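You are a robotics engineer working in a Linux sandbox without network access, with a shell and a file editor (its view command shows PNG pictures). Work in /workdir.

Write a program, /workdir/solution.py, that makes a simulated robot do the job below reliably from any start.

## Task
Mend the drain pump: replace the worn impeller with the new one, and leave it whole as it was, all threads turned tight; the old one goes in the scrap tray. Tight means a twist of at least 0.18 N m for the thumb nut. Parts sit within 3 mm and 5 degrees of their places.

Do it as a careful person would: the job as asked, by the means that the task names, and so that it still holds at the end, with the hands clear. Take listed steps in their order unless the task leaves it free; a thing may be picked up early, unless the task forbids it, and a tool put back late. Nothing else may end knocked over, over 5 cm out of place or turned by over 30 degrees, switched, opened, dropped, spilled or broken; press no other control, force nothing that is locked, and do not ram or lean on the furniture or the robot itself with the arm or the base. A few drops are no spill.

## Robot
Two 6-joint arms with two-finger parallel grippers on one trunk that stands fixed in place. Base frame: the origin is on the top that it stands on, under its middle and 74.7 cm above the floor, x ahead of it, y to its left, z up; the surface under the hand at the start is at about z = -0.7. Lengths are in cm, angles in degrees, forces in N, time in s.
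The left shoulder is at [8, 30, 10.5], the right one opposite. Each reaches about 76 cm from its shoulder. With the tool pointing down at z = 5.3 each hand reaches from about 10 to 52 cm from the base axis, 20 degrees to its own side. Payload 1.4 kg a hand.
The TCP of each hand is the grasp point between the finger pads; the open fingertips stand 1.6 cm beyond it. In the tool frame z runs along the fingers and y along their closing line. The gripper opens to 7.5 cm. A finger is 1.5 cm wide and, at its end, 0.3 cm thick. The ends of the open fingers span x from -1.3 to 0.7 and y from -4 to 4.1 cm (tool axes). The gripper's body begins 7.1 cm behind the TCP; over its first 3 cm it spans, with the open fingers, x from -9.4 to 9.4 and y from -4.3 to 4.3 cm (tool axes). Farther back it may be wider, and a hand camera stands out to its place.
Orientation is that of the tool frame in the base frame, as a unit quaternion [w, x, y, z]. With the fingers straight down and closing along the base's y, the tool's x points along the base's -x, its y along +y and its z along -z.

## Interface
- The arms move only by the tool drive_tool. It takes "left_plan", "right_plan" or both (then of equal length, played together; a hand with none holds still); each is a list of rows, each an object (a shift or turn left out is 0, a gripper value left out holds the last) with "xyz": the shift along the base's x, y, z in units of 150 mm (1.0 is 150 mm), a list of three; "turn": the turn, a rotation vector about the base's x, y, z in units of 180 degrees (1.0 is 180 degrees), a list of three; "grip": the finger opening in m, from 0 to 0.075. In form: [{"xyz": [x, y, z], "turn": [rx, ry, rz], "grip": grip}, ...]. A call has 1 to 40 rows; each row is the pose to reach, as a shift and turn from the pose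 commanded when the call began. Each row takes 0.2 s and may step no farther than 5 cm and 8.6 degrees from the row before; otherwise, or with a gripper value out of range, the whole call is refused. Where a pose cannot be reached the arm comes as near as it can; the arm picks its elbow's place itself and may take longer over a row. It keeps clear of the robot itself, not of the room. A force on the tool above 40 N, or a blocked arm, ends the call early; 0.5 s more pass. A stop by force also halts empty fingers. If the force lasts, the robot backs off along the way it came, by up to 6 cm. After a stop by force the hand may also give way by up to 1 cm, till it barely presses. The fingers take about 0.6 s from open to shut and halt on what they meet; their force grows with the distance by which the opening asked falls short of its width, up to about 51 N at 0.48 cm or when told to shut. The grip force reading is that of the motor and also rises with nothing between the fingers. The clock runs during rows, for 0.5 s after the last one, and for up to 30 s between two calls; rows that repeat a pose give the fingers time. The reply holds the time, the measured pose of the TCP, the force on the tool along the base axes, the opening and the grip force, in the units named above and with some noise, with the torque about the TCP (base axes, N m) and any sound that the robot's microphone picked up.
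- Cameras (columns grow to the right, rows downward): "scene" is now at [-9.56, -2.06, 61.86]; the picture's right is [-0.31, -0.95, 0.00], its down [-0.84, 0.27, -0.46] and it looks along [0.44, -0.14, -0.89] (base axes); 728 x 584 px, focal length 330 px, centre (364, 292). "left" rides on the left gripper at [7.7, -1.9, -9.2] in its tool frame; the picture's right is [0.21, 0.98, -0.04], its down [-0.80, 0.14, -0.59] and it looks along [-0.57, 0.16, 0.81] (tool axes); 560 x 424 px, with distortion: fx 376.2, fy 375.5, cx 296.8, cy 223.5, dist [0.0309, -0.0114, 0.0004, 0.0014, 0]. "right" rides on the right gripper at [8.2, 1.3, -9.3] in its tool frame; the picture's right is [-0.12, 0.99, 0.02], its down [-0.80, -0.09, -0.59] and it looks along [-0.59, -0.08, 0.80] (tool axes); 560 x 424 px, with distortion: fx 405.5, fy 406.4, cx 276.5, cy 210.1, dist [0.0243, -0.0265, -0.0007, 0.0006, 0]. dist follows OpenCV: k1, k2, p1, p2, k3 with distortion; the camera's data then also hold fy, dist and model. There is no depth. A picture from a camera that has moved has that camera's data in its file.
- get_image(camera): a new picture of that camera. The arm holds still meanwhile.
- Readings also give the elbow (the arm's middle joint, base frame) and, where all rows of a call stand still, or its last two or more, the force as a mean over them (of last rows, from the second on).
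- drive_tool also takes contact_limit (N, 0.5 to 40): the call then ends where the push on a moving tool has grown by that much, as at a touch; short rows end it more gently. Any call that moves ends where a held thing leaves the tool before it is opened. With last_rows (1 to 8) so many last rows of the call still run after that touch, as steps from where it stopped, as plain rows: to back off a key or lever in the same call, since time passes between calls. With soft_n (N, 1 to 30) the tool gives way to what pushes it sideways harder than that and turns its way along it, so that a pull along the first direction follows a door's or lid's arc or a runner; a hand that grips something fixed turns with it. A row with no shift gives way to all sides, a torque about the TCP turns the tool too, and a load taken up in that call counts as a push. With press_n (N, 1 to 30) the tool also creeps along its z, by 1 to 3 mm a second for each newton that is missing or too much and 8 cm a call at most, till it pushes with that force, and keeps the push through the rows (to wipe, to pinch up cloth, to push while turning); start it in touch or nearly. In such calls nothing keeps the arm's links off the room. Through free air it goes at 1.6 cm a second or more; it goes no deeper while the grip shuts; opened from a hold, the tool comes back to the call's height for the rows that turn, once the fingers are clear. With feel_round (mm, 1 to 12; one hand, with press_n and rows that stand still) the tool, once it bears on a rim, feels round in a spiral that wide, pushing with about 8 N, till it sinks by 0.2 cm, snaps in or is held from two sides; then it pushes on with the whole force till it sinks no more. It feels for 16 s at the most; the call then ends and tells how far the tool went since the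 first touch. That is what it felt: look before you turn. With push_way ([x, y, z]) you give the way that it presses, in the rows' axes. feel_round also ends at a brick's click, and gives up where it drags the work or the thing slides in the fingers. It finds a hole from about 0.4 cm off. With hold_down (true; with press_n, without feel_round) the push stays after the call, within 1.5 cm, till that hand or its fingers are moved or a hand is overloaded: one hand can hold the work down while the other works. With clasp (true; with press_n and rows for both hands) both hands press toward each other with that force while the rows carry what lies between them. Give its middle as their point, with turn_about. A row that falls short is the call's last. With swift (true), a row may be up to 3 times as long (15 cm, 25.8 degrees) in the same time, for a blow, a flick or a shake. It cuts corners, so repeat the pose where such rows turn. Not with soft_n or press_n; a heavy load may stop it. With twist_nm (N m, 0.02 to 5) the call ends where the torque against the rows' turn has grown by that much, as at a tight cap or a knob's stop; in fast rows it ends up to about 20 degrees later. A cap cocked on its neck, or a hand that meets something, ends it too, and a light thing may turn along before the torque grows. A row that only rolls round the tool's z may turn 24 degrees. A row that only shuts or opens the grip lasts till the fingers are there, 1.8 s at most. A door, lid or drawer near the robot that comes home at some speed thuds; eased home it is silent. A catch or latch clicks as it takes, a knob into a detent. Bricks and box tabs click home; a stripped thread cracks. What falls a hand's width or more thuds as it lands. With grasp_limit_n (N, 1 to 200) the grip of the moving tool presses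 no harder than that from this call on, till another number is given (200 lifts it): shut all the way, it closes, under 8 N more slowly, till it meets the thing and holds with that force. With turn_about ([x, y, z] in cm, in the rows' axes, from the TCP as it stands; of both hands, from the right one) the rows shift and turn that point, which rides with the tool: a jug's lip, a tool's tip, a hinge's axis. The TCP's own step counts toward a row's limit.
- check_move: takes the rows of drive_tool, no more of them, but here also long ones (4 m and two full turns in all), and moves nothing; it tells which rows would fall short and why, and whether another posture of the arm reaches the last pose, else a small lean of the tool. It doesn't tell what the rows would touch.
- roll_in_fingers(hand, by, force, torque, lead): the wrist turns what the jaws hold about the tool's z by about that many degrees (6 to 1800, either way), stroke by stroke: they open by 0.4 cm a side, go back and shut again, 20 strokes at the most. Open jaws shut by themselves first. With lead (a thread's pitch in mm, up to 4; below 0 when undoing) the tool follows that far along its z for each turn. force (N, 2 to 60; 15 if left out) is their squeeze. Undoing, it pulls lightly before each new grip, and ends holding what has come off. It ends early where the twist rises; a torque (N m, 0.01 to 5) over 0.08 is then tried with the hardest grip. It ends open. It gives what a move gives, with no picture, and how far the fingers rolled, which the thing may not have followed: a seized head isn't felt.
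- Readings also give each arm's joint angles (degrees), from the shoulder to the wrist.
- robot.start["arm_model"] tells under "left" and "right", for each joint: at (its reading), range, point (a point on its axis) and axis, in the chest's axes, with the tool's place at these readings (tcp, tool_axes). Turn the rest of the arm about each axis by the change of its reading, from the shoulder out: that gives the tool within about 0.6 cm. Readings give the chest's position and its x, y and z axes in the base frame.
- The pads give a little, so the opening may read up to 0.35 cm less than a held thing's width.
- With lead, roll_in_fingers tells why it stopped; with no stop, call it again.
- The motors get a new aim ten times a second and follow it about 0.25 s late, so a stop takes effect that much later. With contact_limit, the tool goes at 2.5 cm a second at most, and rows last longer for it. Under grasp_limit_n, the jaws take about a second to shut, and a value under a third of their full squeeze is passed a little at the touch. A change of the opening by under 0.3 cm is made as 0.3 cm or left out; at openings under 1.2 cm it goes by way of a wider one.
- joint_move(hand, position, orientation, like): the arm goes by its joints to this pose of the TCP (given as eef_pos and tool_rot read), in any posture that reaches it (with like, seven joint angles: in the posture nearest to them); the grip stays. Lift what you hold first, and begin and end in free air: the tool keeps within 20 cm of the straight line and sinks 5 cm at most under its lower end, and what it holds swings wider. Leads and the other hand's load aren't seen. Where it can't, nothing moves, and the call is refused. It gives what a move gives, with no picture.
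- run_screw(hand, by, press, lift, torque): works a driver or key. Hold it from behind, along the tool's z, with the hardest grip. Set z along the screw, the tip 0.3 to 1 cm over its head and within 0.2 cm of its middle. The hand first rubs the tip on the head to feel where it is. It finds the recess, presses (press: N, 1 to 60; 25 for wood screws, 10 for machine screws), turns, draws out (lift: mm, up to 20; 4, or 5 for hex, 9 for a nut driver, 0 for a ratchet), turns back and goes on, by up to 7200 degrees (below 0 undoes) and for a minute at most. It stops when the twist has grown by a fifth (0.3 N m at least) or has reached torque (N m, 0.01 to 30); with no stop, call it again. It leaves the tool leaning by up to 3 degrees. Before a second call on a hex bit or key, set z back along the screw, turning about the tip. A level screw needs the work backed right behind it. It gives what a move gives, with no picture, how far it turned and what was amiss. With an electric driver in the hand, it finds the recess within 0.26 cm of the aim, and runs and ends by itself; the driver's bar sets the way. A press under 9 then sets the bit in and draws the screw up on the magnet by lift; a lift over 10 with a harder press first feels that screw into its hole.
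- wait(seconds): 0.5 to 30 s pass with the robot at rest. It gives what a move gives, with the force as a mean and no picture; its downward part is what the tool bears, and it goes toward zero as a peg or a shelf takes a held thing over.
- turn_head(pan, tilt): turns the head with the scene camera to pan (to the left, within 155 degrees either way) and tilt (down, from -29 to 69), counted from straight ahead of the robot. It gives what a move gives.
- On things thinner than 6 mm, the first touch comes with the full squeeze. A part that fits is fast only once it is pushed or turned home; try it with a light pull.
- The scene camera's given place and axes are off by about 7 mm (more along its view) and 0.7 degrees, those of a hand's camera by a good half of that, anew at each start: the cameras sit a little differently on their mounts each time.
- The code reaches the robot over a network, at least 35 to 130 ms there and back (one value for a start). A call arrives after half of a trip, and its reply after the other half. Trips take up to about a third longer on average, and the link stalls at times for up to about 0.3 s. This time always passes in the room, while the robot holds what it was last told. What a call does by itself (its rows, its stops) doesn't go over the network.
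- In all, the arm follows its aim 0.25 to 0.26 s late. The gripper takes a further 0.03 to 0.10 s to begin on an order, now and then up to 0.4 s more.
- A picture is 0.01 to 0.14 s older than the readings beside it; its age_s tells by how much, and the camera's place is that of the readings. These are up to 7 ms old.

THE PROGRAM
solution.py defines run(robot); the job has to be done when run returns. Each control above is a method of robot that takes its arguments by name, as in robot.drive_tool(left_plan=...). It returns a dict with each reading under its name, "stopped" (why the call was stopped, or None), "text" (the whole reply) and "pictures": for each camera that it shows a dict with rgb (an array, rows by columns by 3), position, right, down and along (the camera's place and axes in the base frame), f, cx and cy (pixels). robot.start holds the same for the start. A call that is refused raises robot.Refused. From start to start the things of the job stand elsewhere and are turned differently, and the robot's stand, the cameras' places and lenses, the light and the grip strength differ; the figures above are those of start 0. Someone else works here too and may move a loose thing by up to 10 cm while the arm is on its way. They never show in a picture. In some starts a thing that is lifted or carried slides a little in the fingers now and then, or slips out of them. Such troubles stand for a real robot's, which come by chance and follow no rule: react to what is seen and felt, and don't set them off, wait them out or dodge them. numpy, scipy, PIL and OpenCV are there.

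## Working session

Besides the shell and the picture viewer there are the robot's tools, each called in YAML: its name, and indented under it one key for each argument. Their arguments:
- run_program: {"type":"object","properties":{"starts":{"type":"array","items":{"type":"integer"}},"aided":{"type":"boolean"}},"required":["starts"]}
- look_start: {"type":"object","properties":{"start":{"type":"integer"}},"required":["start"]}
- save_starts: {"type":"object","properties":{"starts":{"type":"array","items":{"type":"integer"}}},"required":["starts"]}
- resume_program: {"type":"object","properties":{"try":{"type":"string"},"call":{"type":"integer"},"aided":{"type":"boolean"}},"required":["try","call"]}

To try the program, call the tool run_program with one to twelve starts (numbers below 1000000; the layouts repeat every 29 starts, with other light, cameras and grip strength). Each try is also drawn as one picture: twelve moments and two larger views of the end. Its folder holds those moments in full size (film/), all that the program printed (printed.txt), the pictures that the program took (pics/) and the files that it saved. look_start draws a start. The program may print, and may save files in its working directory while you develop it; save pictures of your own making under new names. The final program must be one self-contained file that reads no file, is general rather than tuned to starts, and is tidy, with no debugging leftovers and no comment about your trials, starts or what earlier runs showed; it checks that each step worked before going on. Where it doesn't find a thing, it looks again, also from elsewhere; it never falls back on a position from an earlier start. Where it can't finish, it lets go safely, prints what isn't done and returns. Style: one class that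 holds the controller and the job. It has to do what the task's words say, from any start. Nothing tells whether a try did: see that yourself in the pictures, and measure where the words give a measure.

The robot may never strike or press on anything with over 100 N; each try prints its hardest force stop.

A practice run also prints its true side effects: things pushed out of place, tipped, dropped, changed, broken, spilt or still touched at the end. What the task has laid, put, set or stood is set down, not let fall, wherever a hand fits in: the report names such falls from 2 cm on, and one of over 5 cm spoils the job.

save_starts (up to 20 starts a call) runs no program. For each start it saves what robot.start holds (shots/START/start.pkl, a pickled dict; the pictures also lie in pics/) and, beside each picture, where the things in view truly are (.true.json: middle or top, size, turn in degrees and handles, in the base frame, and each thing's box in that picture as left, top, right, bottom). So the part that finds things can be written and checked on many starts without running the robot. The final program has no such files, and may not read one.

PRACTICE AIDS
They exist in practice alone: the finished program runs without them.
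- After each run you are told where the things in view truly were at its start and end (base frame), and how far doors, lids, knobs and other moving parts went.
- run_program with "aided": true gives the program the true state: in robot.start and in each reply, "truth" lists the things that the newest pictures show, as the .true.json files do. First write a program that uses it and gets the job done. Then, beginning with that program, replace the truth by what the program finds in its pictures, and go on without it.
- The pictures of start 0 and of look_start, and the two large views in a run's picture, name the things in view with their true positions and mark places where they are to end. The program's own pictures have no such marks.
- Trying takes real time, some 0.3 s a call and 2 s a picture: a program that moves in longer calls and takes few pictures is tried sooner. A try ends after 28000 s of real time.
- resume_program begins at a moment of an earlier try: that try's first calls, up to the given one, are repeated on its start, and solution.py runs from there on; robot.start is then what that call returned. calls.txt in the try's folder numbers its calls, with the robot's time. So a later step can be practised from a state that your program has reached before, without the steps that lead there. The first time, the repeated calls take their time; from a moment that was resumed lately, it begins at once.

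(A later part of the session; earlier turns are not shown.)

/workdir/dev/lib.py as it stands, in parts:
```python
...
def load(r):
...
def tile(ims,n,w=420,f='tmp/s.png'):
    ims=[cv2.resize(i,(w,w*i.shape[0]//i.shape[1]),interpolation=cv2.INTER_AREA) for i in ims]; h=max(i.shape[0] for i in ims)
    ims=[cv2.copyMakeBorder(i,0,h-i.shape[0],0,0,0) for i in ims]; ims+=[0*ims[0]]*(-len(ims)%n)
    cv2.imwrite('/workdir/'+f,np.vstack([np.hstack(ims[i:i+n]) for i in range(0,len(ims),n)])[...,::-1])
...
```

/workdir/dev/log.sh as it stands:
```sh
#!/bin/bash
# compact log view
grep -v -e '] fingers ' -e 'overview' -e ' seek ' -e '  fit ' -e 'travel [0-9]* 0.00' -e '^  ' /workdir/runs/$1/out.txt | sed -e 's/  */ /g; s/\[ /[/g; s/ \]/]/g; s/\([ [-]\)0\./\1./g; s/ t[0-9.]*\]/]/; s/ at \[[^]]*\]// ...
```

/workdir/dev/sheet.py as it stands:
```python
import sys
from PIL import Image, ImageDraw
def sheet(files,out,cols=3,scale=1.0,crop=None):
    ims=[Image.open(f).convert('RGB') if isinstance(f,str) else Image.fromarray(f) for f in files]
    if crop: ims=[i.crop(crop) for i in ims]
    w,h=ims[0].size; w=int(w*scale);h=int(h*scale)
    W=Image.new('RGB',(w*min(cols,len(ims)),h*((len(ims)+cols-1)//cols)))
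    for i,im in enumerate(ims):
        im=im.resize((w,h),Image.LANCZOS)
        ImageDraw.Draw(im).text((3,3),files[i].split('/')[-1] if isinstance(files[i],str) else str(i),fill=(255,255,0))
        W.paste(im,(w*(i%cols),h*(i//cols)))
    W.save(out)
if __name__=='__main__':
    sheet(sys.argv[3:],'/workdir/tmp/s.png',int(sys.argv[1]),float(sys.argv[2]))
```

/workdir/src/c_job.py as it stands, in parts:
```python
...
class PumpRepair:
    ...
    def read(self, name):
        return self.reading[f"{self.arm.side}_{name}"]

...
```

run_program:
  starts: [1,8,9,6,18,23,34,5,7,24,3,29]
  aided: true

```text
start 1: the program ran to its end; ended at 664 s after 400 calls; force stops 0; side effects: none; picture: runs/025_start1/film.png
truly, at the start (base frame, cm): new impeller middle [10.9, -2.1, 0.2], turned 164.0 degrees; pump housing middle [19.7, -14.2, 7.6], turned -85.0 degrees; clamp bar middle [21.2, -14.1, 8.3], turned -85.0 degrees; thumb nut middle [20.8, -9.2, 9.1], turned 155.0 degrees; thumb nut middle [21.5, -19.0, 9.1], turned -115.0 degrees; scrap top [29.0, -37.8, -0.5], turned -91.0 degrees; scrap tray middle [29.0, -37.8, 0.6], turned -91.0 degrees; dust filter middle [48.7, -46.0, -0.1], turned -23.0 degrees; leaflet middle [48.1, -3.7, 13.3], turned -97.0 degrees; trim sleeve middle [4.3, -48.3, 2.0], turned -36.0 degrees
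truly, at the end (base frame, cm): pump housing middle [19.7, -14.2, 7.6], turned -86.0 degrees; clamp bar middle [21.1, -14.1, 8.3], turned -86.0 degrees; thumb nut middle [20.8, -9.2, 9.0], turned -4.0 degrees; thumb nut middle [21.5, -19.0, 9.0], turned -41.0 degrees; worn impeller middle [29.4, -35.8, 0.6], turned -85.0 degrees; scrap top [29.0, -37.7, -0.5], turned -91.0 degrees; scrap tray middle [29.0, -37.7, 0.6], turned -91.0 degrees; trim sleeve middle [4.3, -48.3, 2.0], turned -36.0 degrees; dust filter middle [48.7, -46.0, -0.1], turned -23.0 degrees; leaflet middle [48.1, -3.7, 13.3], turned -97.0 degrees
The pump is mended.

start 8: the program ran to its end; ended at 701 s after 400 calls; force stops 0; side effects: none; picture: runs/025_start8/film.png
truly, at the start (base frame, cm): new impeller middle [8.7, 0.0, 0.3], turned -6.0 degrees; pump housing middle [16.6, -14.8, 8.2], turned -89.0 degrees; clamp bar middle [18.2, -14.7, 9.0], turned -89.0 degrees; thumb nut middle [18.2, -9.4, 9.8], turned -6.0 degrees; thumb nut middle [18.3, -20.1, 9.8], turned 32.0 degrees; scrap top [25.1, -41.6, -0.5], turned -103.0 degrees; scrap tray middle [25.1, -41.6, 0.6], turned -103.0 degrees; dust filter middle [43.1, -49.6, 0.0], turned -22.0 degrees; leaflet middle [38.1, -9.4, 13.3], turned -88.0 degrees; trim sleeve middle [-1.5, -49.7, 2.0], turned -119.0 degrees
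truly, at the end (base frame, cm): pump housing middle [16.6, -14.8, 8.2], turned -90.0 degrees; clamp bar middle [18.1, -14.7, 9.0], turned -89.0 degrees; thumb nut middle [18.2, -9.4, 9.8], turned 107.0 degrees; thumb nut middle [18.3, -20.1, 9.8], turned -40.0 degrees; worn impeller middle [24.8, -43.5, 0.7], turned 138.0 degrees; scrap top [25.1, -41.6, -0.5], turned -103.0 degrees; scrap tray middle [25.1, -41.6, 0.6], turned -103.0 degrees; leaflet middle [38.1, -9.4, 13.3], turned -88.0 degrees; dust filter middle [43.1, -49.6, 0.0], turned -22.0 degrees; trim sleeve middle [-1.5, -49.7, 2.0], turned -119.0 degrees
The pump is mended.

start 9: the program ran to its end; ended at 725 s after 417 calls; force stops 0; side effects: none; picture: runs/025_start9/film.png
truly, at the start (base frame, cm): new impeller middle [11.1, 1.5, 0.9], turned 67.0 degrees; pump housing middle [13.4, -13.6, 8.9], turned -96.0 degrees; clamp bar middle [15.0, -13.8, 9.7], turned -96.0 degrees; thumb nut middle [15.7, -8.4, 10.6], turned -129.0 degrees; thumb nut middle [14.4, -19.2, 10.6], turned -147.0 degrees; dust filter middle [39.2, -49.8, 0.5], turned -65.0 degrees; leaflet middle [43.2, -7.2, 12.3], turned -114.0 degrees; scrap tray middle [17.7, -42.2, 1.2], turned -93.0 degrees
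truly, at the end (base frame, cm): pump housing middle [13.4, -13.6, 8.9], turned -97.0 degrees; clamp bar middle [15.0, -13.8, 9.7], turned -97.0 degrees; thumb nut middle [15.7, -8.4, 10.5], turned -83.0 degrees; thumb nut middle [14.4, -19.2, 10.5], turned 21.0 degrees; worn impeller middle [17.8, -40.2, 1.3], turned 117.0 degrees; scrap tray middle [17.7, -42.2, 1.2], turned -93.0 degrees; dust filter middle [39.2, -49.8, 0.5], turned -65.0 degrees; leaflet middle [43.2, -7.2, 12.3], turned -114.0 degrees; trim sleeve middle [-8.1, -42.9, 2.6], turned -66.0 degrees
The pump is mended.

start 6: the program ran to its end; ended at 718 s after 434 calls; force stops 0; side effects: none; picture: runs/025_start6/film.png
truly, at the start (base frame, cm): new impeller middle [9.0, -11.3, 0.4], turned -160.0 degrees; pump housing middle [19.2, -11.0, 7.7], turned -79.0 degrees; clamp bar middle [20.6, -10.8, 8.4], turned -79.0 degrees; thumb nut middle [19.8, -6.0, 9.3], turned 51.0 degrees; thumb nut middle [21.5, -15.6, 9.3], turned -35.0 degrees; scrap top [30.9, -37.9, -0.3], turned -76.0 degrees; scrap tray middle [30.9, -37.9, 0.8], turned -76.0 degrees; dust filter middle [51.5, -35.5, 0.1], turned -58.0 degrees; leaflet middle [38.8, -1.2, 11.7], turned -64.0 degrees; trim sleeve middle [12.4, -44.6, 2.2], turned -100.0 degrees
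truly, at the end (base frame, cm): pump housing middle [19.2, -11.1, 7.7], turned -80.0 degrees; clamp bar middle [20.6, -10.9, 8.4], turned -80.0 degrees; thumb nut middle [19.8, -6.0, 9.2], turned -32.0 degrees; thumb nut middle [21.5, -15.6, 9.2], turned -97.0 degrees; worn impeller middle [31.7, -40.3, 0.8], turned -135.0 degrees; scrap top [30.9, -37.9, -0.3], turned -76.0 degrees; scrap tray middle [30.9, -37.9, 0.8], turned -76.0 degrees; leaflet middle [38.8, -1.2, 11.7], turned -64.0 degrees; dust filter middle [51.5, -35.5, 0.1], turned -58.0 degrees
The pump is mended.

start 18: the program ran to its end; ended at 725 s after 423 calls; force stops 0; side effects: none; picture: runs/025_start18/film.png
truly, at the start (base frame, cm): new impeller middle [27.0, 35.5, 0.9], turned 65.0 degrees; pump housing middle [17.2, 12.2, 8.1], turned -91.0 degrees; clamp bar middle [18.7, 12.1, 8.8], turned -91.0 degrees; thumb nut middle [18.8, 17.0, 9.6], turned 24.0 degrees; thumb nut middle [18.6, 7.3, 9.6], turned -133.0 degrees; scrap top [24.3, -13.5, 0.2], turned -86.0 degrees; dust filter middle [36.0, -24.7, 0.6], turned -111.0 degrees; leaflet middle [49.7, 15.1, 12.8], turned -107.0 degrees; scrap tray middle [24.3, -13.5, 1.3], turned -86.0 degrees; trim sleeve middle [-1.5, -17.7, 2.7], turned -136.0 degrees
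truly, at the end (base frame, cm): pump housing middle [17.2, 12.2, 8.1], turned -91.0 degrees; clamp bar middle [18.6, 12.2, 8.8], turned -91.0 degrees; shaft clip middle [18.7, 12.1, 8.3], turned -107.0 degrees; thumb nut middle [18.8, 17.0, 9.6], turned -175.0 degrees; thumb nut middle [18.6, 7.3, 9.6], turned 12.0 degrees; worn impeller middle [24.3, -11.8, 1.3], turned -146.0 degrees; scrap top [24.3, -13.5, 0.2], turned -86.0 degrees; dust filter middle [36.0, -24.7, 0.6], turned -111.0 degrees; scrap tray middle [24.3, -13.5, 1.3], turned -86.0 degrees; leaflet middle [49.7, 15.1, 12.8], turned -107.0 degrees; trim sleeve middle [-1.5, -17.7, 2.7], turned -136.0 degrees
The pump is mended.

start 23: the program ran to its end; ended at 1083 s after 689 calls; force stops 0; side effects: none; picture: runs/025_start23/film.png
truly, at the start (base frame, cm): new impeller middle [15.1, 0.6, 0.9], turned -61.0 degrees; pump housing middle [17.7, -17.6, 8.3], turned -94.0 degrees; clamp bar middle [19.1, -17.7, 9.0], turned -94.0 degrees; thumb nut middle [19.5, -12.8, 9.8], turned -24.0 degrees; thumb nut middle [18.8, -22.6, 9.9], turned 137.0 degrees; leaflet middle [44.0, -21.0, 13.1], turned -98.0 degrees; scrap tray middle [22.3, -46.4, 1.3], turned -92.0 degrees; dust filter middle [43.6, -50.8, 0.7], turned -36.0 degrees; trim sleeve middle [-1.2, -49.3, 2.7], turned -40.0 degrees
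truly, at the end (base frame, cm): pump housing middle [17.6, -17.6, 8.3], turned -93.0 degrees; clamp bar middle [19.1, -17.6, 9.0], turned -94.0 degrees; thumb nut middle [19.5, -12.8, 9.7], turned 59.0 degrees; thumb nut middle [18.8, -22.6, 9.7], turned -69.0 degrees; worn impeller middle [22.4, -46.4, 1.3], turned 134.0 degrees; scrap top [22.3, -46.4, 0.2], turned -92.0 degrees; leaflet middle [44.6, -21.1, 13.1], turned -99.0 degrees; scrap tray middle [22.3, -46.4, 1.3], turned -92.0 degrees; dust filter middle [43.6, -50.8, 0.7], turned -36.0 degrees; trim sleeve middle [-1.2, -49.3, 2.7], turned -40.0 degrees
Mishap: the shaft clip slipped out of the fingers.
Mishap: the shaft clip doesn't lie as it was set down.
Mishap: the shaft clip is not to be seen.
Mishap: the thumb nut slipped out of the fingers.
Mishap: the fingers didn't close on the thumb nut.
Mishap: the thumb nut doesn't lie as it was set down.
Mishap: the thumb nut doesn't lie as it was set down.
The pump is mended.

start 34: the program ran to its end; ended at 702 s after 417 calls; force stops 0; side effects: none; picture: runs/025_start34/film.png
truly, at the start (base frame, cm): new impeller middle [30.3, -21.8, 0.5], turned -130.0 degrees; pump housing middle [27.7, -35.7, 7.9], turned -49.0 degrees; clamp bar middle [28.8, -34.7, 8.6], turned -49.0 degrees; thumb nut middle [25.6, -31.0, 9.3], turned -49.0 degrees; scrap top [39.5, -45.2, -0.2], turned 38.0 degrees; scrap tray middle [39.5, -45.2, 0.9], turned 38.0 degrees; leaflet middle [47.1, -9.8, 12.8], turned -37.0 degrees; dust filter middle [72.9, -42.1, 0.2], turned 8.0 degrees; trim sleeve middle [42.1, -67.3, 2.3], turned -2.0 degrees
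truly, at the end (base frame, cm): pump housing middle [27.7, -35.7, 7.9], turned -49.0 degrees; clamp bar middle [28.8, -34.8, 8.6], turned -49.0 degrees; thumb nut middle [25.6, -31.0, 9.3], turned -80.0 degrees; thumb nut middle [32.1, -38.4, 9.3], turned 110.0 degrees; worn impeller middle [41.2, -43.8, 0.9], turned -67.0 degrees; scrap top [39.5, -45.2, -0.2], turned 38.0 degrees; scrap tray middle [39.5, -45.2, 0.9], turned 38.0 degrees; leaflet middle [47.1, -9.8, 12.8], turned -37.0 degrees
The pump is mended.

start 5: the program ran to its end; ended at 747 s after 451 calls; force stops 0; side effects: none; picture: runs/025_start5/film.png
truly, at the start (base frame, cm): new impeller middle [30.3, -21.8, 0.5], turned -130.0 degrees; pump housing middle [27.7, -35.7, 7.9], turned -49.0 degrees; clamp bar middle [28.8, -34.7, 8.6], turned -49.0 degrees; thumb nut middle [25.6, -31.0, 9.3], turned -49.0 degrees; thumb nut middle [32.1, -38.4, 9.4], turned -155.0 degrees; scrap top [39.5, -45.2, -0.2], turned 38.0 degrees; scrap tray middle [39.5, -45.2, 0.9], turned 38.0 degrees; leaflet middle [47.1, -9.8, 12.8], turned -37.0 degrees; dust filter middle [72.9, -42.1, 0.2], turned 8.0 degrees; trim sleeve middle [42.1, -67.3, 2.3], turned -2.0 degrees
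truly, at the end (base frame, cm): pump housing middle [27.7, -35.7, 7.9], turned -49.0 degrees; clamp bar middle [28.7, -34.7, 8.6], turned -49.0 degrees; thumb nut middle [25.6, -31.0, 9.3], turned -103.0 degrees; thumb nut middle [32.1, -38.4, 9.3], turned 113.0 degrees; worn impeller middle [41.3, -44.3, 0.9], turned -85.0 degrees; scrap tray middle [39.5, -45.2, 0.9], turned 38.0 degrees; leaflet middle [47.1, -9.8, 12.8], turned -37.0 degrees; trim sleeve middle [42.1, -67.3, 2.3], turned -2.0 degrees
The pump is mended.

start 7: the program ran to its end; ended at 676 s after 403 calls; force stops 0; side effects: none; picture: runs/025_start7/film.png
truly, at the start (base frame, cm): new impeller middle [26.9, 20.0, 0.4], turned 129.0 degrees; pump housing middle [15.6, 10.1, 7.7], turned -98.0 degrees; clamp bar middle [17.0, 9.9, 8.4], turned -98.0 degrees; thumb nut middle [17.7, 14.8, 9.3], turned -179.0 degrees; thumb nut middle [16.4, 5.1, 9.2], turned -98.0 degrees; scrap top [19.0, -15.2, -0.4], turned -92.0 degrees; dust filter middle [35.3, -27.9, 0.1], turned -50.0 degrees; leaflet middle [46.5, 15.9, 13.3], turned -96.0 degrees; scrap tray middle [19.0, -15.2, 0.7], turned -92.0 degrees
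truly, at the end (base frame, cm): pump housing middle [15.6, 10.2, 7.7], turned -98.0 degrees; clamp bar middle [17.0, 10.0, 8.4], turned -99.0 degrees; thumb nut middle [17.7, 14.8, 9.2], turned 34.0 degrees; thumb nut middle [16.4, 5.1, 9.2], turned 72.0 degrees; worn impeller middle [19.2, -13.2, 0.8], turned 177.0 degrees; scrap top [19.0, -15.2, -0.4], turned -92.0 degrees; dust filter middle [35.3, -27.9, 0.1], turned -50.0 degrees; leaflet middle [46.5, 15.9, 13.3], turned -96.0 degrees; scrap tray middle [19.0, -15.2, 0.7], turned -92.0 degrees
The pump is mended.

start 24: the program ran to its end; ended at 688 s after 424 calls; force stops 0; side effects: none; picture: runs/025_start24/film.png
truly, at the start (base frame, cm): new impeller middle [14.2, 0.2, 0.8], turned 44.0 degrees; pump housing middle [17.5, 13.8, 8.4], turned -104.0 degrees; clamp bar middle [18.9, 13.4, 9.1], turned -104.0 degrees; thumb nut middle [20.2, 18.3, 9.9], turned 47.0 degrees; thumb nut middle [17.7, 8.5, 9.9], turned 178.0 degrees; scrap top [18.0, -14.5, 0.0], turned -92.0 degrees; dust filter middle [36.1, -22.3, 0.5], turned -39.0 degrees; leaflet middle [46.5, 5.0, 12.4], turned -121.0 degrees; scrap tray middle [18.0, -14.5, 1.1], turned -92.0 degrees
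truly, at the end (base frame, cm): pump housing middle [17.4, 13.7, 8.4], turned -105.0 degrees; clamp bar middle [18.8, 13.3, 9.1], turned -105.0 degrees; thumb nut middle [20.2, 18.3, 9.9], turned -70.0 degrees; thumb nut middle [17.7, 8.5, 9.9], turned -10.0 degrees; worn impeller middle [18.2, -13.0, 1.2], turned -144.0 degrees; scrap top [18.0, -14.5, 0.0], turned -92.0 degrees; dust filter middle [36.1, -22.3, 0.5], turned -39.0 degrees; scrap tray middle [18.0, -14.5, 1.1], turned -92.0 degrees; leaflet middle [46.5, 5.0, 12.4], turned -121.0 degrees
The pump is mended.

start 3: the program ran to its end; ended at 748 s after 434 calls; force stops 1, the hardest at 40 N; side effects: none; picture: runs/025_start3/film.png
truly, at the start (base frame, cm): new impeller middle [22.5, 37.2, 0.5], turned -124.0 degrees; pump housing middle [17.4, 14.7, 8.4], turned -88.0 degrees; clamp bar middle [19.0, 14.7, 9.2], turned -88.0 degrees; thumb nut middle [18.8, 20.1, 10.0], turned 112.0 degrees; thumb nut middle [19.2, 9.4, 10.0], turned 8.0 degrees; scrap top [25.6, -10.6, -0.3], turned -83.0 degrees; dust filter middle [38.7, -20.1, 0.1], turned -33.0 degrees; leaflet middle [48.6, 17.3, 13.4], turned -88.0 degrees; scrap tray middle [25.6, -10.6, 0.8], turned -83.0 degrees; trim sleeve middle [7.5, -13.4, 2.2], turned -78.0 degrees
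truly, at the end (base frame, cm): pump housing middle [17.3, 14.7, 8.4], turned -88.0 degrees; clamp bar middle [18.9, 14.7, 9.2], turned -88.0 degrees; thumb nut middle [18.8, 20.1, 10.0], turned -139.0 degrees; thumb nut middle [19.2, 9.4, 10.0], turned 18.0 degrees; worn impeller middle [25.4, -8.7, 0.9], turned -114.0 degrees; scrap top [25.6, -10.6, -0.3], turned -83.0 degrees; dust filter middle [38.7, -20.1, 0.1], turned -33.0 degrees; scrap tray middle [25.6, -10.6, 0.8], turned -83.0 degrees; leaflet middle [48.6, 17.3, 13.4], turned -88.0 degrees; trim sleeve middle [7.5, -13.4, 2.2], turned -78.0 degrees
Mishap: stopped in row 4 (left hand): the force on the tool passed its limit at 40 N (the readings are from after the stop); the commanded pose is now the measured one.
The pump is mended.

start 29: the program ran to its end; ended at 665 s after 398 calls; force stops 0; side effects: none; picture: runs/025_start29/film.png
truly, at the start (base frame, cm): new impeller middle [18.8, 7.9, 0.5], turned -106.0 degrees; pump housing middle [17.3, -5.0, 8.1], turned -97.0 degrees; clamp bar middle [18.8, -5.2, 8.8], turned -97.0 degrees; thumb nut middle [19.4, -0.1, 9.6], turned 3.0 degrees; thumb nut middle [18.3, -10.2, 9.6], turned -112.0 degrees; scrap top [21.8, -32.7, -0.3], turned -82.0 degrees; scrap tray middle [21.8, -32.7, 0.8], turned -82.0 degrees; dust filter middle [35.2, -37.6, 0.2], turned -97.0 degrees; leaflet middle [44.2, -4.7, 13.6], turned -94.0 degrees; trim sleeve middle [-3.0, -38.2, 2.2], turned -97.0 degrees
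truly, at the end (base frame, cm): pump housing middle [17.3, -5.0, 8.1], turned -98.0 degrees; clamp bar middle [18.7, -5.2, 8.8], turned -97.0 degrees; thumb nut middle [19.4, -0.1, 9.6], turned -50.0 degrees; thumb nut middle [18.3, -10.2, 9.6], turned -39.0 degrees; worn impeller middle [22.1, -34.7, 0.9], turned 173.0 degrees; scrap top [21.8, -32.7, -0.3], turned -82.0 degrees; scrap tray middle [21.8, -32.7, 0.8], turned -82.0 degrees; dust filter middle [35.2, -37.6, 0.2], turned -97.0 degrees; leaflet middle [44.2, -4.7, 13.6], turned -94.0 degrees; trim sleeve middle [-3.0, -38.2, 2.2], turned -97.0 degrees
The pump is mended.
```

```bash
cd /workdir; cp -r src src_025; cat tmp/d3.out; bash dev/log.sh 025_start3 | grep -n -B12 -A12 MISHAP
```

```text
1 c 0 r10 | there is no room for the hand at the clamp bar 0s
1 h 104 r23 | 2.8 [-0.9 -0.2  4.7] 70.0 41.8 49 True 12 1500 [ 27. -52.] 3.9 30.4 12.6 57.4 1s
10 c 0 r29 | 4.0 [-0.3  0.   1.6] 2.5 2.7 99 True 0 1500 [ 18.  -11.5] 3.6 22.1 0.0 2.5 1s
10 h 90 r17 | 3.0 [-0.6  0.1  4.6] 75.1 17.7 63 True 17 1500 [21.  -8.5] 3.7 26.2 17.3 57.7 1s
11 c 59 r18 | there is no room for the hand at the clamp bar 0s
11 h 17 r24 | 3.0 [ 0.1 -0.   4.7] 4.1 18.0 503 True 0 1500 [33. 29.] 2.9 27.0 0.0 4.1 1s
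13 c 0 r13 | 3.8 [-0.3  0.   1.6] 2.5 2.2 88 True 0 401 [19.5  8. ] 2.5 40.3 0.0 2.5 0s
13 h 123 r39 | 1.9 [ 0.7 -4.9  1.4] 88.8 39.1 37 True 15 954 [ 27.  -50.5] 2.8 29.4 15.9 72.8 1s
14 c 10 r25 | 4.3 [-3.6  0.   1.5] 1.4 8.9 77 True 0 1157 [27. 38.] 2.7 22.5 0.0 1.4 1s
14 h 26 r20 | 3.2 [-0.  -0.4  4.8] 29.4 3.4 243 True 0 1468 [27.  39.5] 2.9 23.1 0.0 29.4 1s
15 c 0 r29 | 3.8 [-0.3  0.   1.6] 2.5 2.0 50 True 0 1500 [25.5 38. ] 2.8 21.1 0.0 2.5 1s
15 h 160 r23 | 1.9 [ 1.5 -4.4  0.8] 147.4 41.7 23 True 83 1500 [27. 38.] 2.9 22.7 83.1 64.2 1s
17 c 10 r20 | 4.3 [-0.9  0.   0.8] 1.2 9.1 260 True 1 1332 [28.5  0.5] 3.5 37.9 1.2 0.0 1s
2 c 28 r34 | there is no room for the hand at the clamp bar 0s
2 h 123 r41 | 3.2 [-0.8  0.   5.3] 94.6 29.8 15 True 31 1397 [ 12.  -56.5] 2.8 27.2 31.5 63.1 1s
4 c 179 r32 | 4.0 [-1.8  0.  -0.5] 169.1 11.0 129 True 99 1500 [10.5  0.5] 1.9 31.4 99.7 69.4 1s
4 h 30 r24 | 2.9 [-0.1 -0.2  6.3] 13.6 43.6 111 True 0 233 [ 40.5 -37. ] 2.5 35.2 0.0 13.6 1s
5 c 179 r20 | 3.9 [ 1.8  0.  -0.5] 138.9 40.9 142 True 67 723 [ 25.5 -50.5] 2.7 28.8 67.7 71.2 1s
5 h 101 r11 | 2.8 [-0.7 -0.   5.1] 68.0 35.9 108 True 8 1500 [ 25.5 -50.5] 2.5 28.3 8.7 59.3 1s
7 c 29 r25 | 3.9 [1.5 0.  1.8] 16.7 33.8 4 True 0 1500 [27.  30.5] 3.2 21.0 0.0 16.7 1s
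7 h 122 r21 | 1.9 [ 2.4 -3.5  1.5] 87.0 35.5 24 True 29 1035 [28.5 38. ] 2.8 23.9 29.0 58.0 1s
9 c 0 r36 | 4.3 [1.3 0.  1.5] 9.4 9.7 43 True 0 1500 [ 28.5 -31. ] 2.4 22.5 0.0 9.4 1s
9 h 76 r23 | 3.2 [-0.3 -0.6  5.3] 69.1 8.0 341 True 8 1500 [ 34.5 -35.5] 3.1 29.0 8.9 60.2 1s
13-[14] !! drive_tool ["left hand out of reach, approached as far as the arm can: row 11 (row 11: the arm would meet the robot's body; short by .9 cm and 1.0 degrees)"]
14-[15] face [np.float64(0.7254584307450465), np.float64(0.6457256683433737)]
15-[15] solve [.24 .45 .16 1.07 -.54 .57] [.92 .1 -.01] [.03 -.9] 1.04 rms [.6 .84]
16-[18] inspect new impeller [-5. 25. .34] .67 0
17-[21] found new impeller table err [.07 .25 .28] yaw 45.2/-124.0 tilt .0/0
18-[21] === STEP thumb nut lay_down
19-[25] stroke 244
20-[59] pull 7.33 .67
21-[62] hold thumb nut .69 .80 [-.5 -.01 2.13] [-.73 .95] err [.24 -. .06] yaw 65.1/110.0 tilt 1.2/1
22-[63] spot thumb nut 1500 [28.5 27.5] 2.54 22.64 .00 1.20
23-[65] hold thumb nut .87 .86 [-.51 -.02 2.13] [-.64 1.36] err [.41 .18 .15] yaw .7/45.0 tilt .3/1
24-[66] !! drive_tool ['stopped in row 4 (left hand): the force on the tool passed its limit at 40 N (the readings are from after the stop); the commanded pose is now the me
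25:[66] MISHAP stopped in row 4 (left hand): the force on the tool passed its limit at 40 N (the readings are from after the stop); the commanded pose is now the measured on
26-[68] spot thumb nut 1500 [12. 2.] 2.63 28.64 .00 1.51
27-[70] hold thumb nut .83 .86 [-.51 -. 2.14] [-.83 .7] err [.2 -.14 .03] yaw -61.0/-16.0 tilt .6/1
28-[72] down thumb nut [12. 1.92 -.63] -.46
29-[75] follow thumb nut .77 [.01 .14 .08] err [.21 -.04 .12] yaw -60.5/-16.0 tilt .1/0
30-[77] follow thumb nut .82 [-.17 -.07 -.06] err [.04 -.11 .07] yaw -60.3/-16.0 tilt .1/0
31-[81] follow thumb nut .77 [.02 -.01 .02] err [.06 -.12 .09] yaw -60.3/-16.0 tilt .2/0
32-[84] hold thumb nut .77 .85 [-.25 . 1.98] [-.71 .38] err [.2 -.06 .17] yaw -59.9/-16.0 tilt 1.2/0
33-[85] spot thumb nut 1500 [12. 2.] 2.65 28.64 .00 .80
34-[87] hold thumb nut .84 .88 [-.25 .01 1.98] [-.68 .33] err [.27 -.13 .16] yaw -40.7/3.0 tilt .3/1
35-[89] down thumb nut [11.9 1.91 -.6] -.46
36-[92] follow thumb nut .81 [-.02 .01 .01] err [.28 -.08 .07] yaw -40.7/4.0 tilt .1/0
37-[92] === STEP thumb nut lay_down
```

```bash
cd /workdir && bash dev/log.sh 025_start23 200 | awk '/STEP shaft clip lay/{p=1} p' | grep -v -e ' ease ' -e 'line up' -e '] run ' | head -150
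```

```text
[139] === STEP shaft clip lay_down
[146] !! drive_tool ['heard: pop']
[147] hold shaft clip .94 .97 [-.12 .03 1.8] [-.56 -.85] err [-.14 .4 .22] yaw -94.3/-93.0 tilt 1.0/0
[148] spot shaft clip 1500 [25.5 -1.] 2.88 34.95 .00 1.02
[149] !! drive_tool ['stopped in row 9 (right hand): the held thing the tool; the commanded pose is now the measured one']
[149] MISHAP the shaft clip slipped out of the fingers ['lay_down', 'set_down', 'travel', 'drive'] [25.35 -1.01 5.12]
[153] inspect shaft clip [27. 2. .76] .00 0
[156] inspect shaft clip [30. -2. .76] .29 1
[159] inspect shaft clip [30. -2. .76] .40 2
[162] inspect shaft clip [30. -2. .76] .94 3
[165] inspect shaft clip [30. -2. .76] 1.16 4
[165] fallen shaft clip 4 .65 .73 err [-.14 .22 .34] yaw -127.1/-131.0 tilt 87.7/90 87.67
[165] found shaft clip fallen err [-.14 .22 .34] yaw -127.1/-131.0 tilt 87.7/90
[165] odd shaft clip 1.42 [-.95 -.34 .75] 85.85 8.17 51
[167] follow shaft clip .93 [-.2 .06 -.1] err [-.35 .28 .24] yaw -127.5/-131.0 tilt 88.0/90
[172] follow shaft clip .84 [-.08 .09 .02] err [-.42 .37 .25] yaw -128.2/-131.0 tilt 88.4/90
[175] hold shaft clip .72 .72 [-.9 .03 1.2] [57.17 -2.46] err [-.52 .36 .25] yaw -127.4/-132.0 tilt 89.1/90
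[177] spot shaft clip 1500 [7.5 -10.] 2.29 20.06 49.15 37.98
[179] hold shaft clip .81 .82 [-.9 .01 1.19] [57.22 -1.56] err [-.12 .01 .01] yaw -9.1/-94.0 tilt 49.5/50
[182] down shaft clip [7.52 -9.87 .39] -.04
[184] MISHAP the shaft clip doesn't lie as it was set down ['back_off', 'lay_down', 'set_down'] [7.51 -10.05 4.77]
[188] inspect shaft clip [8. -10. .76] .00 1
[191] inspect shaft clip [8. -10. .76] .27 2
[194] inspect shaft clip [8. -10. .76] .27 3
[197] inspect shaft clip [11.36 -13.43 13.26] .00 1
[200] inspect shaft clip [12.59 -18.02 5.76] -.00 2
[203] inspect shaft clip [8. -20. .76] -.00 3
[206] inspect shaft clip [18.76 -15.38 2.76] .00 2
[209] inspect shaft clip [15. . .76] -.00 3
[212] inspect shaft clip [4. -25. .76] -.00 3
[214] inspect shaft clip [24. -18. .76] -.00 3
[217] inspect shaft clip [28.01 -11.42 13.26] -.00 0
[220] inspect shaft clip [10. -32. .76] .00 1
[222] inspect shaft clip [18.76 -15.38 4.26] .00 4
[222] fallen shaft clip 4 .87 -.15 err [9.44 -11.46 2.92] yaw -19.7/-81.0 tilt 99.0/86 99.04
[225] inspect shaft clip [15. . .76] -.01 6
[225] fallen shaft clip 5 .78 -.45 err [7.14 10.01 -.47] yaw -101.9/-81.0 tilt 116.9/86 116.91
[228] inspect shaft clip [2. -32. .76] .00 0
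[230] inspect shaft clip [25.71 -24.81 13.26] -.00 2
[232] inspect shaft clip [4. -25. .76] -.00 3
[234] inspect shaft clip [6. -37. .76] .00 1
[236] inspect shaft clip [15. -36. .76] .00 1
[239] inspect shaft clip [24. -32. .76] -.00 2
[240] MISHAP the shaft clip is not to be seen ['take', 'reach_for', 'find', 'search'] [23.53 -40.3 15.56]
[244] inspect shaft clip [9. -10. .76] .00 1
[247] inspect shaft clip [12.77 -15.02 13.26] .00 0
[249] inspect shaft clip [15.76 -15.2 7.26] .00 0
[252] inspect shaft clip [9. -10. .76] .20 4
[252] fallen shaft clip 4 .75 .61 err [-.11 .28 -.13] yaw -5.2/-81.0 tilt 87.2/86 87.18
[252] found shaft clip fallen err [-.11 .28 -.13] yaw -5.2/-81.0 tilt 87.2/86
[252] odd shaft clip 1.42 [-1.32 .06 .92] 73.39 14.24 5
[254] follow shaft clip .95 [-.33 -.2 .26] err [-.44 .08 .14] yaw -3.2/-81.0 tilt 86.8/86
[259] follow shaft clip .76 [-.11 -.05 -.06] err [-.55 .02 .08] yaw -2.6/-81.0 tilt 86.6/86
[262] hold shaft clip .79 .87 [-.57 .03 1.59] [54.61 -3.39] err [-.5 -.02 .] yaw 60.9/-79.0 tilt 86.3/87
[264] spot shaft clip 1500 [4.5 -13.] 2.49 17.07 35.44 37.31
[266] hold shaft clip .83 .86 [-.57 .02 1.58] [54.68 -2.64] err [-.1 .04 .04] yaw .9/-114.0 tilt 35.6/36
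[269] down shaft clip [4.75 -13.05 .27] -.04
[272] follow shaft clip .69 [-.34 .09 -.3] err [-.09 .04 .13] yaw -.3/-120.0 tilt .0/0
[274] follow shaft clip .84 [-.14 .22 .01] err [-.22 .27 .14] yaw -.2/-120.0 tilt .0/0
[277] follow shaft clip .85 [.09 -.02 -.06] err [-.13 .24 .08] yaw -.4/-120.0 tilt .0/0
[280] hold shaft clip .98 .98 [-.2 -.03 1.87] [-.33 .49] err [-.03 .22 .08] yaw -.2/-120.0 tilt .8/0
[281] spot shaft clip 1500 [25.5 -1.] 2.48 34.95 .00 .60
[283] hold shaft clip .83 .83 [-.2 -.02 1.87] [-.26 .35] err [-.28 .36 .14] yaw 39.9/-80.0 tilt .2/1
[285] down shaft clip [25.49 -.92 .01] -.04
[288] follow shaft clip .81 [-.05 -.02 .02] err [-.26 .46 .19] yaw 39.8/-80.0 tilt .0/0
[288] === STEP worn impeller scrap
[295] hold worn impeller .67 .69 [-.06 .04 3.14] [-.63 -.07] err [. .31 .09] yaw -94.0/-94.0 tilt 1.0/1
[297] follow scrap tray .63 [-.13 .27 .12] err [.12 .02 .26] yaw 88.5/-92.0 tilt .1/0
[299] hold worn impeller .75 .75 [-.05 .03 3.14] [-.86 -.14] err [.04 .06 .24] yaw 132.2/134.0 tilt .0/0
[301] down worn impeller [22.46 -46.43 .41] -.04
[304] follow worn impeller .77 [.01 .05 .03] err [.07 .03 .28] yaw 132.4/134.0 tilt .1/0
[304] === STEP new impeller mount
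[306] follow new impeller .77 [-.43 .35 -.06] err [-.28 .45 .13] yaw 33.3/-61.0 tilt .1/0
[310] follow new impeller .63 [.06 -.01 .] err [-.23 .44 .14] yaw 32.9/-61.0 tilt .2/0
[313] hold new impeller .54 .73 [-.07 .03 2.89] [-.33 -.47] err [-.37 .2 .3] yaw 32.5/-61.0 tilt 1.0/0
[315] hold new impeller .77 .77 [-.06 .03 2.88] [-.64 -.55] err [-.09 .22 .12] yaw -2.9/-97.0 tilt .9/0
[322] hold new impeller .80 .80 [-.05 .03 2.87] [-.66 -.54] err [-. .26 .14] yaw -3.6/-98.0 tilt .3/1
[330] seated new impeller .76 [-.01 -. -.01] [.3 -.27 .12] err [.04 .3 .13] yaw -93.4/-98.0 tilt .0/0
[330] === STEP shaft clip mount
[332] follow shaft clip .88 [.12 .02 -.04] err [-.14 .47 .15] yaw 40.0/-80.0 tilt .1/0
[336] follow shaft clip .84 [.05 -.04 .02] err [-.09 .43 .17] yaw 39.9/-80.0 tilt .1/0
[339] hold shaft clip .98 .98 [-.24 -.02 1.72] [-.05 .23] err [-.19 .32 .26] yaw 40.6/-80.0 tilt .4/0
[341] hold shaft clip .97 .97 [-.23 -.02 1.72] [-.29 -.17] err [.02 .3 .06] yaw 40.9/-79.0 tilt .8/0
[348] hold shaft clip .98 .97 [-.24 -.03 1.72] [-.06 .15] err [.01 .39 .02] yaw 42.1/-78.0 tilt .3/1
[350] hold shaft clip .97 .97 [-.24 -.02 1.72] [-.04 .] err [.14 .37 .05] yaw 41.6/-78.0 tilt .3/1
[353] press 1 9.69 [1.2, 1.0, 8.6]
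[354] press 2 9.67 [1.3, 1.0, 11.2]
[355] !! drive_tool ['heard: snap']
[355] press 3 9.57 [.2, .9, 11.8]
[359] seated shaft clip .89 [-. .01 .01] [.65 .31 -.] err [.04 .3 .22] yaw -93.4/-78.0 tilt .0/0
[359] === STEP housing mount
[361] follow housing .84 [.09 . .03] err [.16 .12 .18] yaw -140.1/-140.0 tilt .5/0
[365] follow housing .80 [-.09 .09 -.03] err [.09 .2 .16] yaw -140.0/-140.0 tilt .2/0
[368] hold housing .78 .79 [-.11 -.01 5.28] [-.21 .12] err [.02 .12 .1] yaw -140.5/-141.0 tilt .3/0
[370] hold housing .82 .82 [-.1 -. 5.28] [-.25 .08] err [-.05 .26 .04] yaw -93.5/-94.0 tilt .1/0
[373] hold housing .83 .83 [-.1 -. 5.27] [-.26 .03] err [.04 .3 .04] yaw -93.7/-94.0 tilt .2/0
[379] seated housing .87 [.01 .01 -.02] [.04 -.16 -.08] err [-.04 .28 .11] yaw -93.4/-94.0 tilt .0/0
[379] === STEP clamp bar mount
[381] follow clamp bar .84 [-.12 -.06 -.04] err [. -.07 .41] yaw 99.0/99.0 tilt .4/0
[384] follow clamp bar .81 [-. .05 .02] err [. -.02 .43] yaw 99.2/99.0 tilt .2/0
[387] hold clamp bar .82 .82 [-.14 .02 1.85] [.27 -.19] err [.05 .01 .37] yaw 99.0/99.0 tilt .2/0
[389] hold clamp bar .85 .85 [-.15 .01 1.86] [.24 .11] err [-.16 .3 .23] yaw -93.6/-94.0 tilt .3/0
[393] hold clamp bar .86 .86 [-.14 . 1.89] [.57 -.] err [-.01 .25 .21] yaw -93.6/-94.0 tilt .0/0
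[401] seated clamp bar .87 [.02 .01 .07] [.26 -.53 .37] err [.04 .3 .16] yaw -93.4/-93.0 tilt .0/0
[401] === STEP thumb nut mount
[403] follow thumb nut .79 [.05 . .03] err [-.25 .38 .17] yaw 120.0/-163.0 tilt .1/0
[406] follow thumb nut .78 [.14 -.06 -.06] err [-.11 .32 .11] yaw 119.8/-163.0 tilt .2/0
[409] hold thumb nut .84 .86 [-.37 -.04 2.31] [-.09 .11] err [-.07 .22 .08] yaw 119.6/-165.0 tilt 1.2/1
[411] hold thumb nut .90 .89 [-.36 -.03 2.3] [-.17 -.22] err [.12 .1 .05] yaw 71.4/148.0 tilt .5/0
[414] hold thumb nut .91 .89 [-.35 -.03 2.3] [-.21 -.22] err [.14 .21 .01] yaw 71.3/148.0 tilt .4/0
[418] hold thumb nut .91 .90 [-.35 -.03 2.29] [-.23 -.22] err [.09 .22 .02] yaw 71.4/148.0 tilt .5/0
[450] !! drive_tool ['stopped in row 4 (right hand): the torque grew by the amount asked; the commanded pose is now the measured one']
[466] tight [.39, .4, .39, .44] 15
[469] seated thumb nut .78 [.02 .06 -.11] [1.3 -2.55 .] err [-.07 .29 .22] yaw -93.4/59.0 tilt .0/0
[469] === STEP thumb nut mount
[471] follow thumb nut .82 [.07 .07 -.13] err [-.04 .41 .07] yaw 78.8/52.0 tilt .1/0
[474] follow thumb nut .80 [-.13 .05 .08] err [-.17 .46 .15] yaw 78.9/52.0 tilt .1/0
[477] hold thumb nut .79 .84 [-.23 -.05 2.04] [.18 .48] err [-.13 .47 .14] yaw 79.4/52.0 tilt .8/1
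[478] !! drive_tool ['stopped in row 6 (right hand): the held thing the tool; the commanded pose is now the measured one']
[478] MISHAP the thumb nut slipped out of the fingers ['mount', 'travel', 'drive'] [27.56 -11.33 13.47]
[482] inspect thumb nut [28. -6. .76] .42 1
[485] inspect thumb nut [28. -7. .76] .63 2
[488] inspect thumb nut [28. -7. .76] .66 3
[491] inspect thumb nut [28. -7. .76] .91 4
[491] fallen thumb nut 4 .75 .24 err [-.15 .31 .29] yaw 117.2/118.0 tilt 91.2/90 91.23
[491] found thumb nut fallen err [-.15 .31 .29] yaw 117.2/118.0 tilt 91.2/90
[491] odd thumb nut 2.29 [-.42 -1.3 1.59] 68.35 49.37 29
[493] follow thumb nut .85 [.17 -.08 .06] err [.01 .23 .35] yaw 117.2/118.0 tilt 91.3/90
[496] follow thumb nut .87 [.1 -.09 -.03] err [.12 .13 .31] yaw 116.7/118.0 tilt 91.6/90
[498] MISHAP the fingers didn't close on the thumb nut ['take', 'close_on'] [27.89 -5.92 2.91]
[500] odd thumb nut 2.29 [-.54 -1.24 1.57] 76.79 41.82 33
[502] follow thumb nut .16 [.01 .17 .04] err [-2.68 4.31 .35] yaw 116.7/124.0 tilt 91.6/90
[504] inspect thumb nut [32. -11. .76] .64 1
[507] inspect thumb nut [32. -11. .76] .86 2
[510] inspect thumb nut [32. -11. .76] .86 3
[513] inspect thumb nut [32. -11. .76] .86 4
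[513] fallen thumb nut 4 .59 .19 err [-.03 .32 .45] yaw -53.9/124.0 tilt 92.2/90 92.22
[513] found thumb nut fallen err [-.03 .32 .45] yaw -53.9/124.0 tilt 92.2/90
[513] odd thumb nut 2.29 [-.53 .95 1.1] 89.10 3.13 7
[515] follow thumb nut .92 [-.01 -.02 -.08] err [-.03 .29 .37] yaw -53.6/124.0 tilt 92.4/90
[520] follow thumb nut .87 [-.02 -.04 -.08] err [-.05 .25 .28] yaw -53.4/124.0 tilt 92.6/90
[523] hold thumb nut .95 .95 [-1.17 -.04 1.08] [57.26 1.27] err [. .27 .27] yaw -56.1/134.0 tilt 90.3/89
[525] spot thumb nut 1500 [21. -4.] 2.91 30.02 49.92 38.57
[527] hold thumb nut .94 .93 [-1.17 -.02 1.08] [57.27 .51] err [-.35 .17 .33] yaw 30.2/-51.0 tilt 50.4/50
[529] down thumb nut [20.99 -3.79 .69] -.04
[531] MISHAP the thumb nut doesn't lie as it was set down ['back_off', 'lay_down', 'set_down'] [21.23 -4.23 4.01]
[535] inspect thumb nut [22. -4. .76] .00 1
[538] inspect thumb nut [20.61 -9.48 13.26] .00 1
[541] inspect thumb nut [26.6 -9.84 10.26] -.00 2
[544] inspect thumb nut [22. -4. .76] .02 3
```

```bash
cd /workdir && cat > tmp/v1.py <<'EOF'
exec(open('dev/lib.py').read())
L=load('025_start3')
last=None
for n in sorted(L['tru']):
    t=[t for t in L['tru'][n] if t['name']=='new impeller']
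    if t and (last is None or norm(np.array(t[0]['centre'])-last)>.1) and n<260: print(n,t[0]['centre']); last=np.array(t[0]['centre'])
ims=[cv2.imread(L['file'][n])[...,::-1] for n in L['file'] if 62<=n<=68]
print([n for n in L['file'] if 62<=n<=68])
tile(ims,2,700)
L=load('025_start23'); last=None
for n in sorted(L['tru']):
    t=[t for t in L['tru'][n] if t['name']=='leaflet']
    if t and (last is None or norm(np.array(t[0]['centre'])-last)>.05): print(n,t[0]['centre']); last=np.array(t[0]['centre'])
EOF
python tmp/v1.py;  bash dev/log.sh 025_start23 200 | awk '/^\[544/{p=1} p' | grep -v -e ' ease ' -e 'line up' -e '] run ' | cut -c1-120| head -70
```

```text
1 [22.5, 37.2, 0.5]
212 [22.4, 37.2, 4.3]
214 [18.9, 14.9, 11.3]
216 [18.9, 14.8, 11.1]
217 [18.9, 14.8, 10.3]
219 [18.9, 14.7, 10.2]
221 [19.0, 14.7, 9.3]
222 [19.0, 14.8, 8.6]
223 [19.0, 14.7, 7.7]
224 [19.0, 14.7, 7.4]
226 [19.0, 14.7, 7.6]
228 [19.0, 14.7, 6.6]
230 [19.0, 14.8, 6.6]
[62, 63, 65, 68]
1 [44.0, -21.0, 13.1]
517 [44.3, -21.0, 13.1]
518 [44.6, -21.1, 13.1]
[544] inspect thumb nut [22. -4. .76] .02 3
[547] inspect thumb nut [22. -4. .76] .22 4
[547] fallen thumb nut 4 .55 .53 err [.09 -.03 .64] yaw -33.3/-59.0 tilt 133.5/44 133.45
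[547] found thumb nut fallen err [.09 -.03 .64] yaw -33.3/-59.0 tilt 133.5/44
[547] odd thumb nut 2.29 [-.85 -.04 .96] 96.27 37.44 266
[549] follow thumb nut .74 [-.19 .1 .25] err [-.1 .06 .89] yaw -33.3/-59.0 tilt 133.8/44
[553] follow thumb nut .64 [.25 -.25 -.1] err [.15 -.19 .79] yaw -33.3/-59.0 tilt 134.2/44
[554] odd thumb nut 2.29 [-.77 .01 1.14] 98.63 35.63 296
[556] follow thumb nut .84 [-.18 .17 -.12] err [-.03 -.03 .67] yaw -33.3/-59.0 tilt 134.4/44
[560] follow thumb nut .77 [.01 -.06 -.02] err [-.01 -.09 .64] yaw -33.3/-59.0 tilt 134.7/44
[563] hold thumb nut .86 .88 [1.28 -.04 .7] [-56.56 2.49] err [.07 -.1 .66] yaw -29.7/-59.0 tilt 134.3/45
[565] spot thumb nut 1500 [12. -2.5] 2.92 28.15 55.75 43.08
[567] hold thumb nut .92 .93 [1.28 -.05 .7] [-56.6 1.92] err [-.35 .05 .07] yaw 58.7/94.0 tilt 55.5/123
[569] down thumb nut [12.03 -2.28 .82] -.04
[571] MISHAP the thumb nut doesn't lie as it was set down ['back_off', 'lay_down', 'set_down'] [12.22 -2.13 4.03]
[575] inspect thumb nut [13. 2. .76] .67 1
[578] inspect thumb nut [12. . .76] .35 2
[581] inspect thumb nut [12. . .76] .67 3
[584] inspect thumb nut [12. . .76] .71 4
[584] fallen thumb nut 4 .58 .42 err [-.27 .22 .47] yaw -34.9/-31.0 tilt 86.4/90 86.38
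[584] found thumb nut fallen err [-.27 .22 .47] yaw -34.9/-31.0 tilt 86.4/90
[584] odd thumb nut 2.29 [-.12 .38 1.57] 42.22 45.63 131
[586] follow thumb nut .83 [.03 .06 .01] err [-.24 .28 .48] yaw -34.5/-31.0 tilt 86.6/90
[592] follow thumb nut .79 [.08 -.16 -.34] err [-.16 .12 .13] yaw -34.3/-31.0 tilt 86.7/90
[593] odd thumb nut 2.29 [-.42 .65 2.] 44.65 42.10 63
[595] follow thumb nut .65 [-.08 .08 .21] err [-.24 .2 .33] yaw -34.2/-31.0 tilt 87.0/90
[599] follow thumb nut .78 [.09 .05 .1] err [-.14 .24 .43] yaw -33.8/-31.0 tilt 87.3/90
[602] hold thumb nut .81 .79 [-.99 . 1.88] [41. .52] err [-.12 .28 .41] yaw -34.5/-35.0 tilt 87.6/89
[604] spot thumb nut 1500 [22.5 -4.] 3.25 30.79 7.03 38.67
[606] hold thumb nut .80 .82 [-1. -. 1.88] [41.29 .58] err [-.22 .03 .35] yaw 20.4/-16.0 tilt 7.9/10
[608] down thumb nut [22.31 -4.02 .27] -.04
[611] follow thumb nut .67 [-.12 .05 -.25] err [-.22 .13 .2] yaw 22.9/-16.0 tilt .1/0
[613] follow thumb nut .82 [.14 .2 -.05] err [-.07 .33 .15] yaw 22.9/-16.0 tilt .1/0
[617] follow thumb nut .83 [-.02 . -.01] err [-.09 .33 .15] yaw 22.9/-16.0 tilt .2/0
[620] hold thumb nut .89 .89 [-.13 -.02 2.] [-.6 .05] err [-.25 .28 .18] yaw 23.1/-15.0 tilt 1.3/0
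[622] hold thumb nut .89 .83 [-.13 -.02 2.] [-.67 -.09] err [.16 .18 .01] yaw -3.6/-42.0 tilt .3/1
[626] hold thumb nut .90 .90 [-.13 -.02 2.] [-.58 -.11] err [.11 .22 .06] yaw -3.6/-42.0 tilt .0/1
[655] !! drive_tool ['stopped in row 7 (right hand): the torque grew by the amount asked; the commanded pose is now the 
[683] tight [.26, .33, .41, .45] 27
[686] seated thumb nut .80 [-.01 .02 -.07] [-.62 -.47 -.02] err [.04 .3 .22] yaw -93.4/-69.0 tilt .0/0
[689] end clamp bar err [.04 .2 .16] yaw -93.4/-94.0 tilt .0/0
[689] end scrap tray
[689] end new impeller
[689] end leaflet err [-.52 -.02 -.18] yaw -98.0/-99.0 tilt .0/0
[689] cpu 77.63
```

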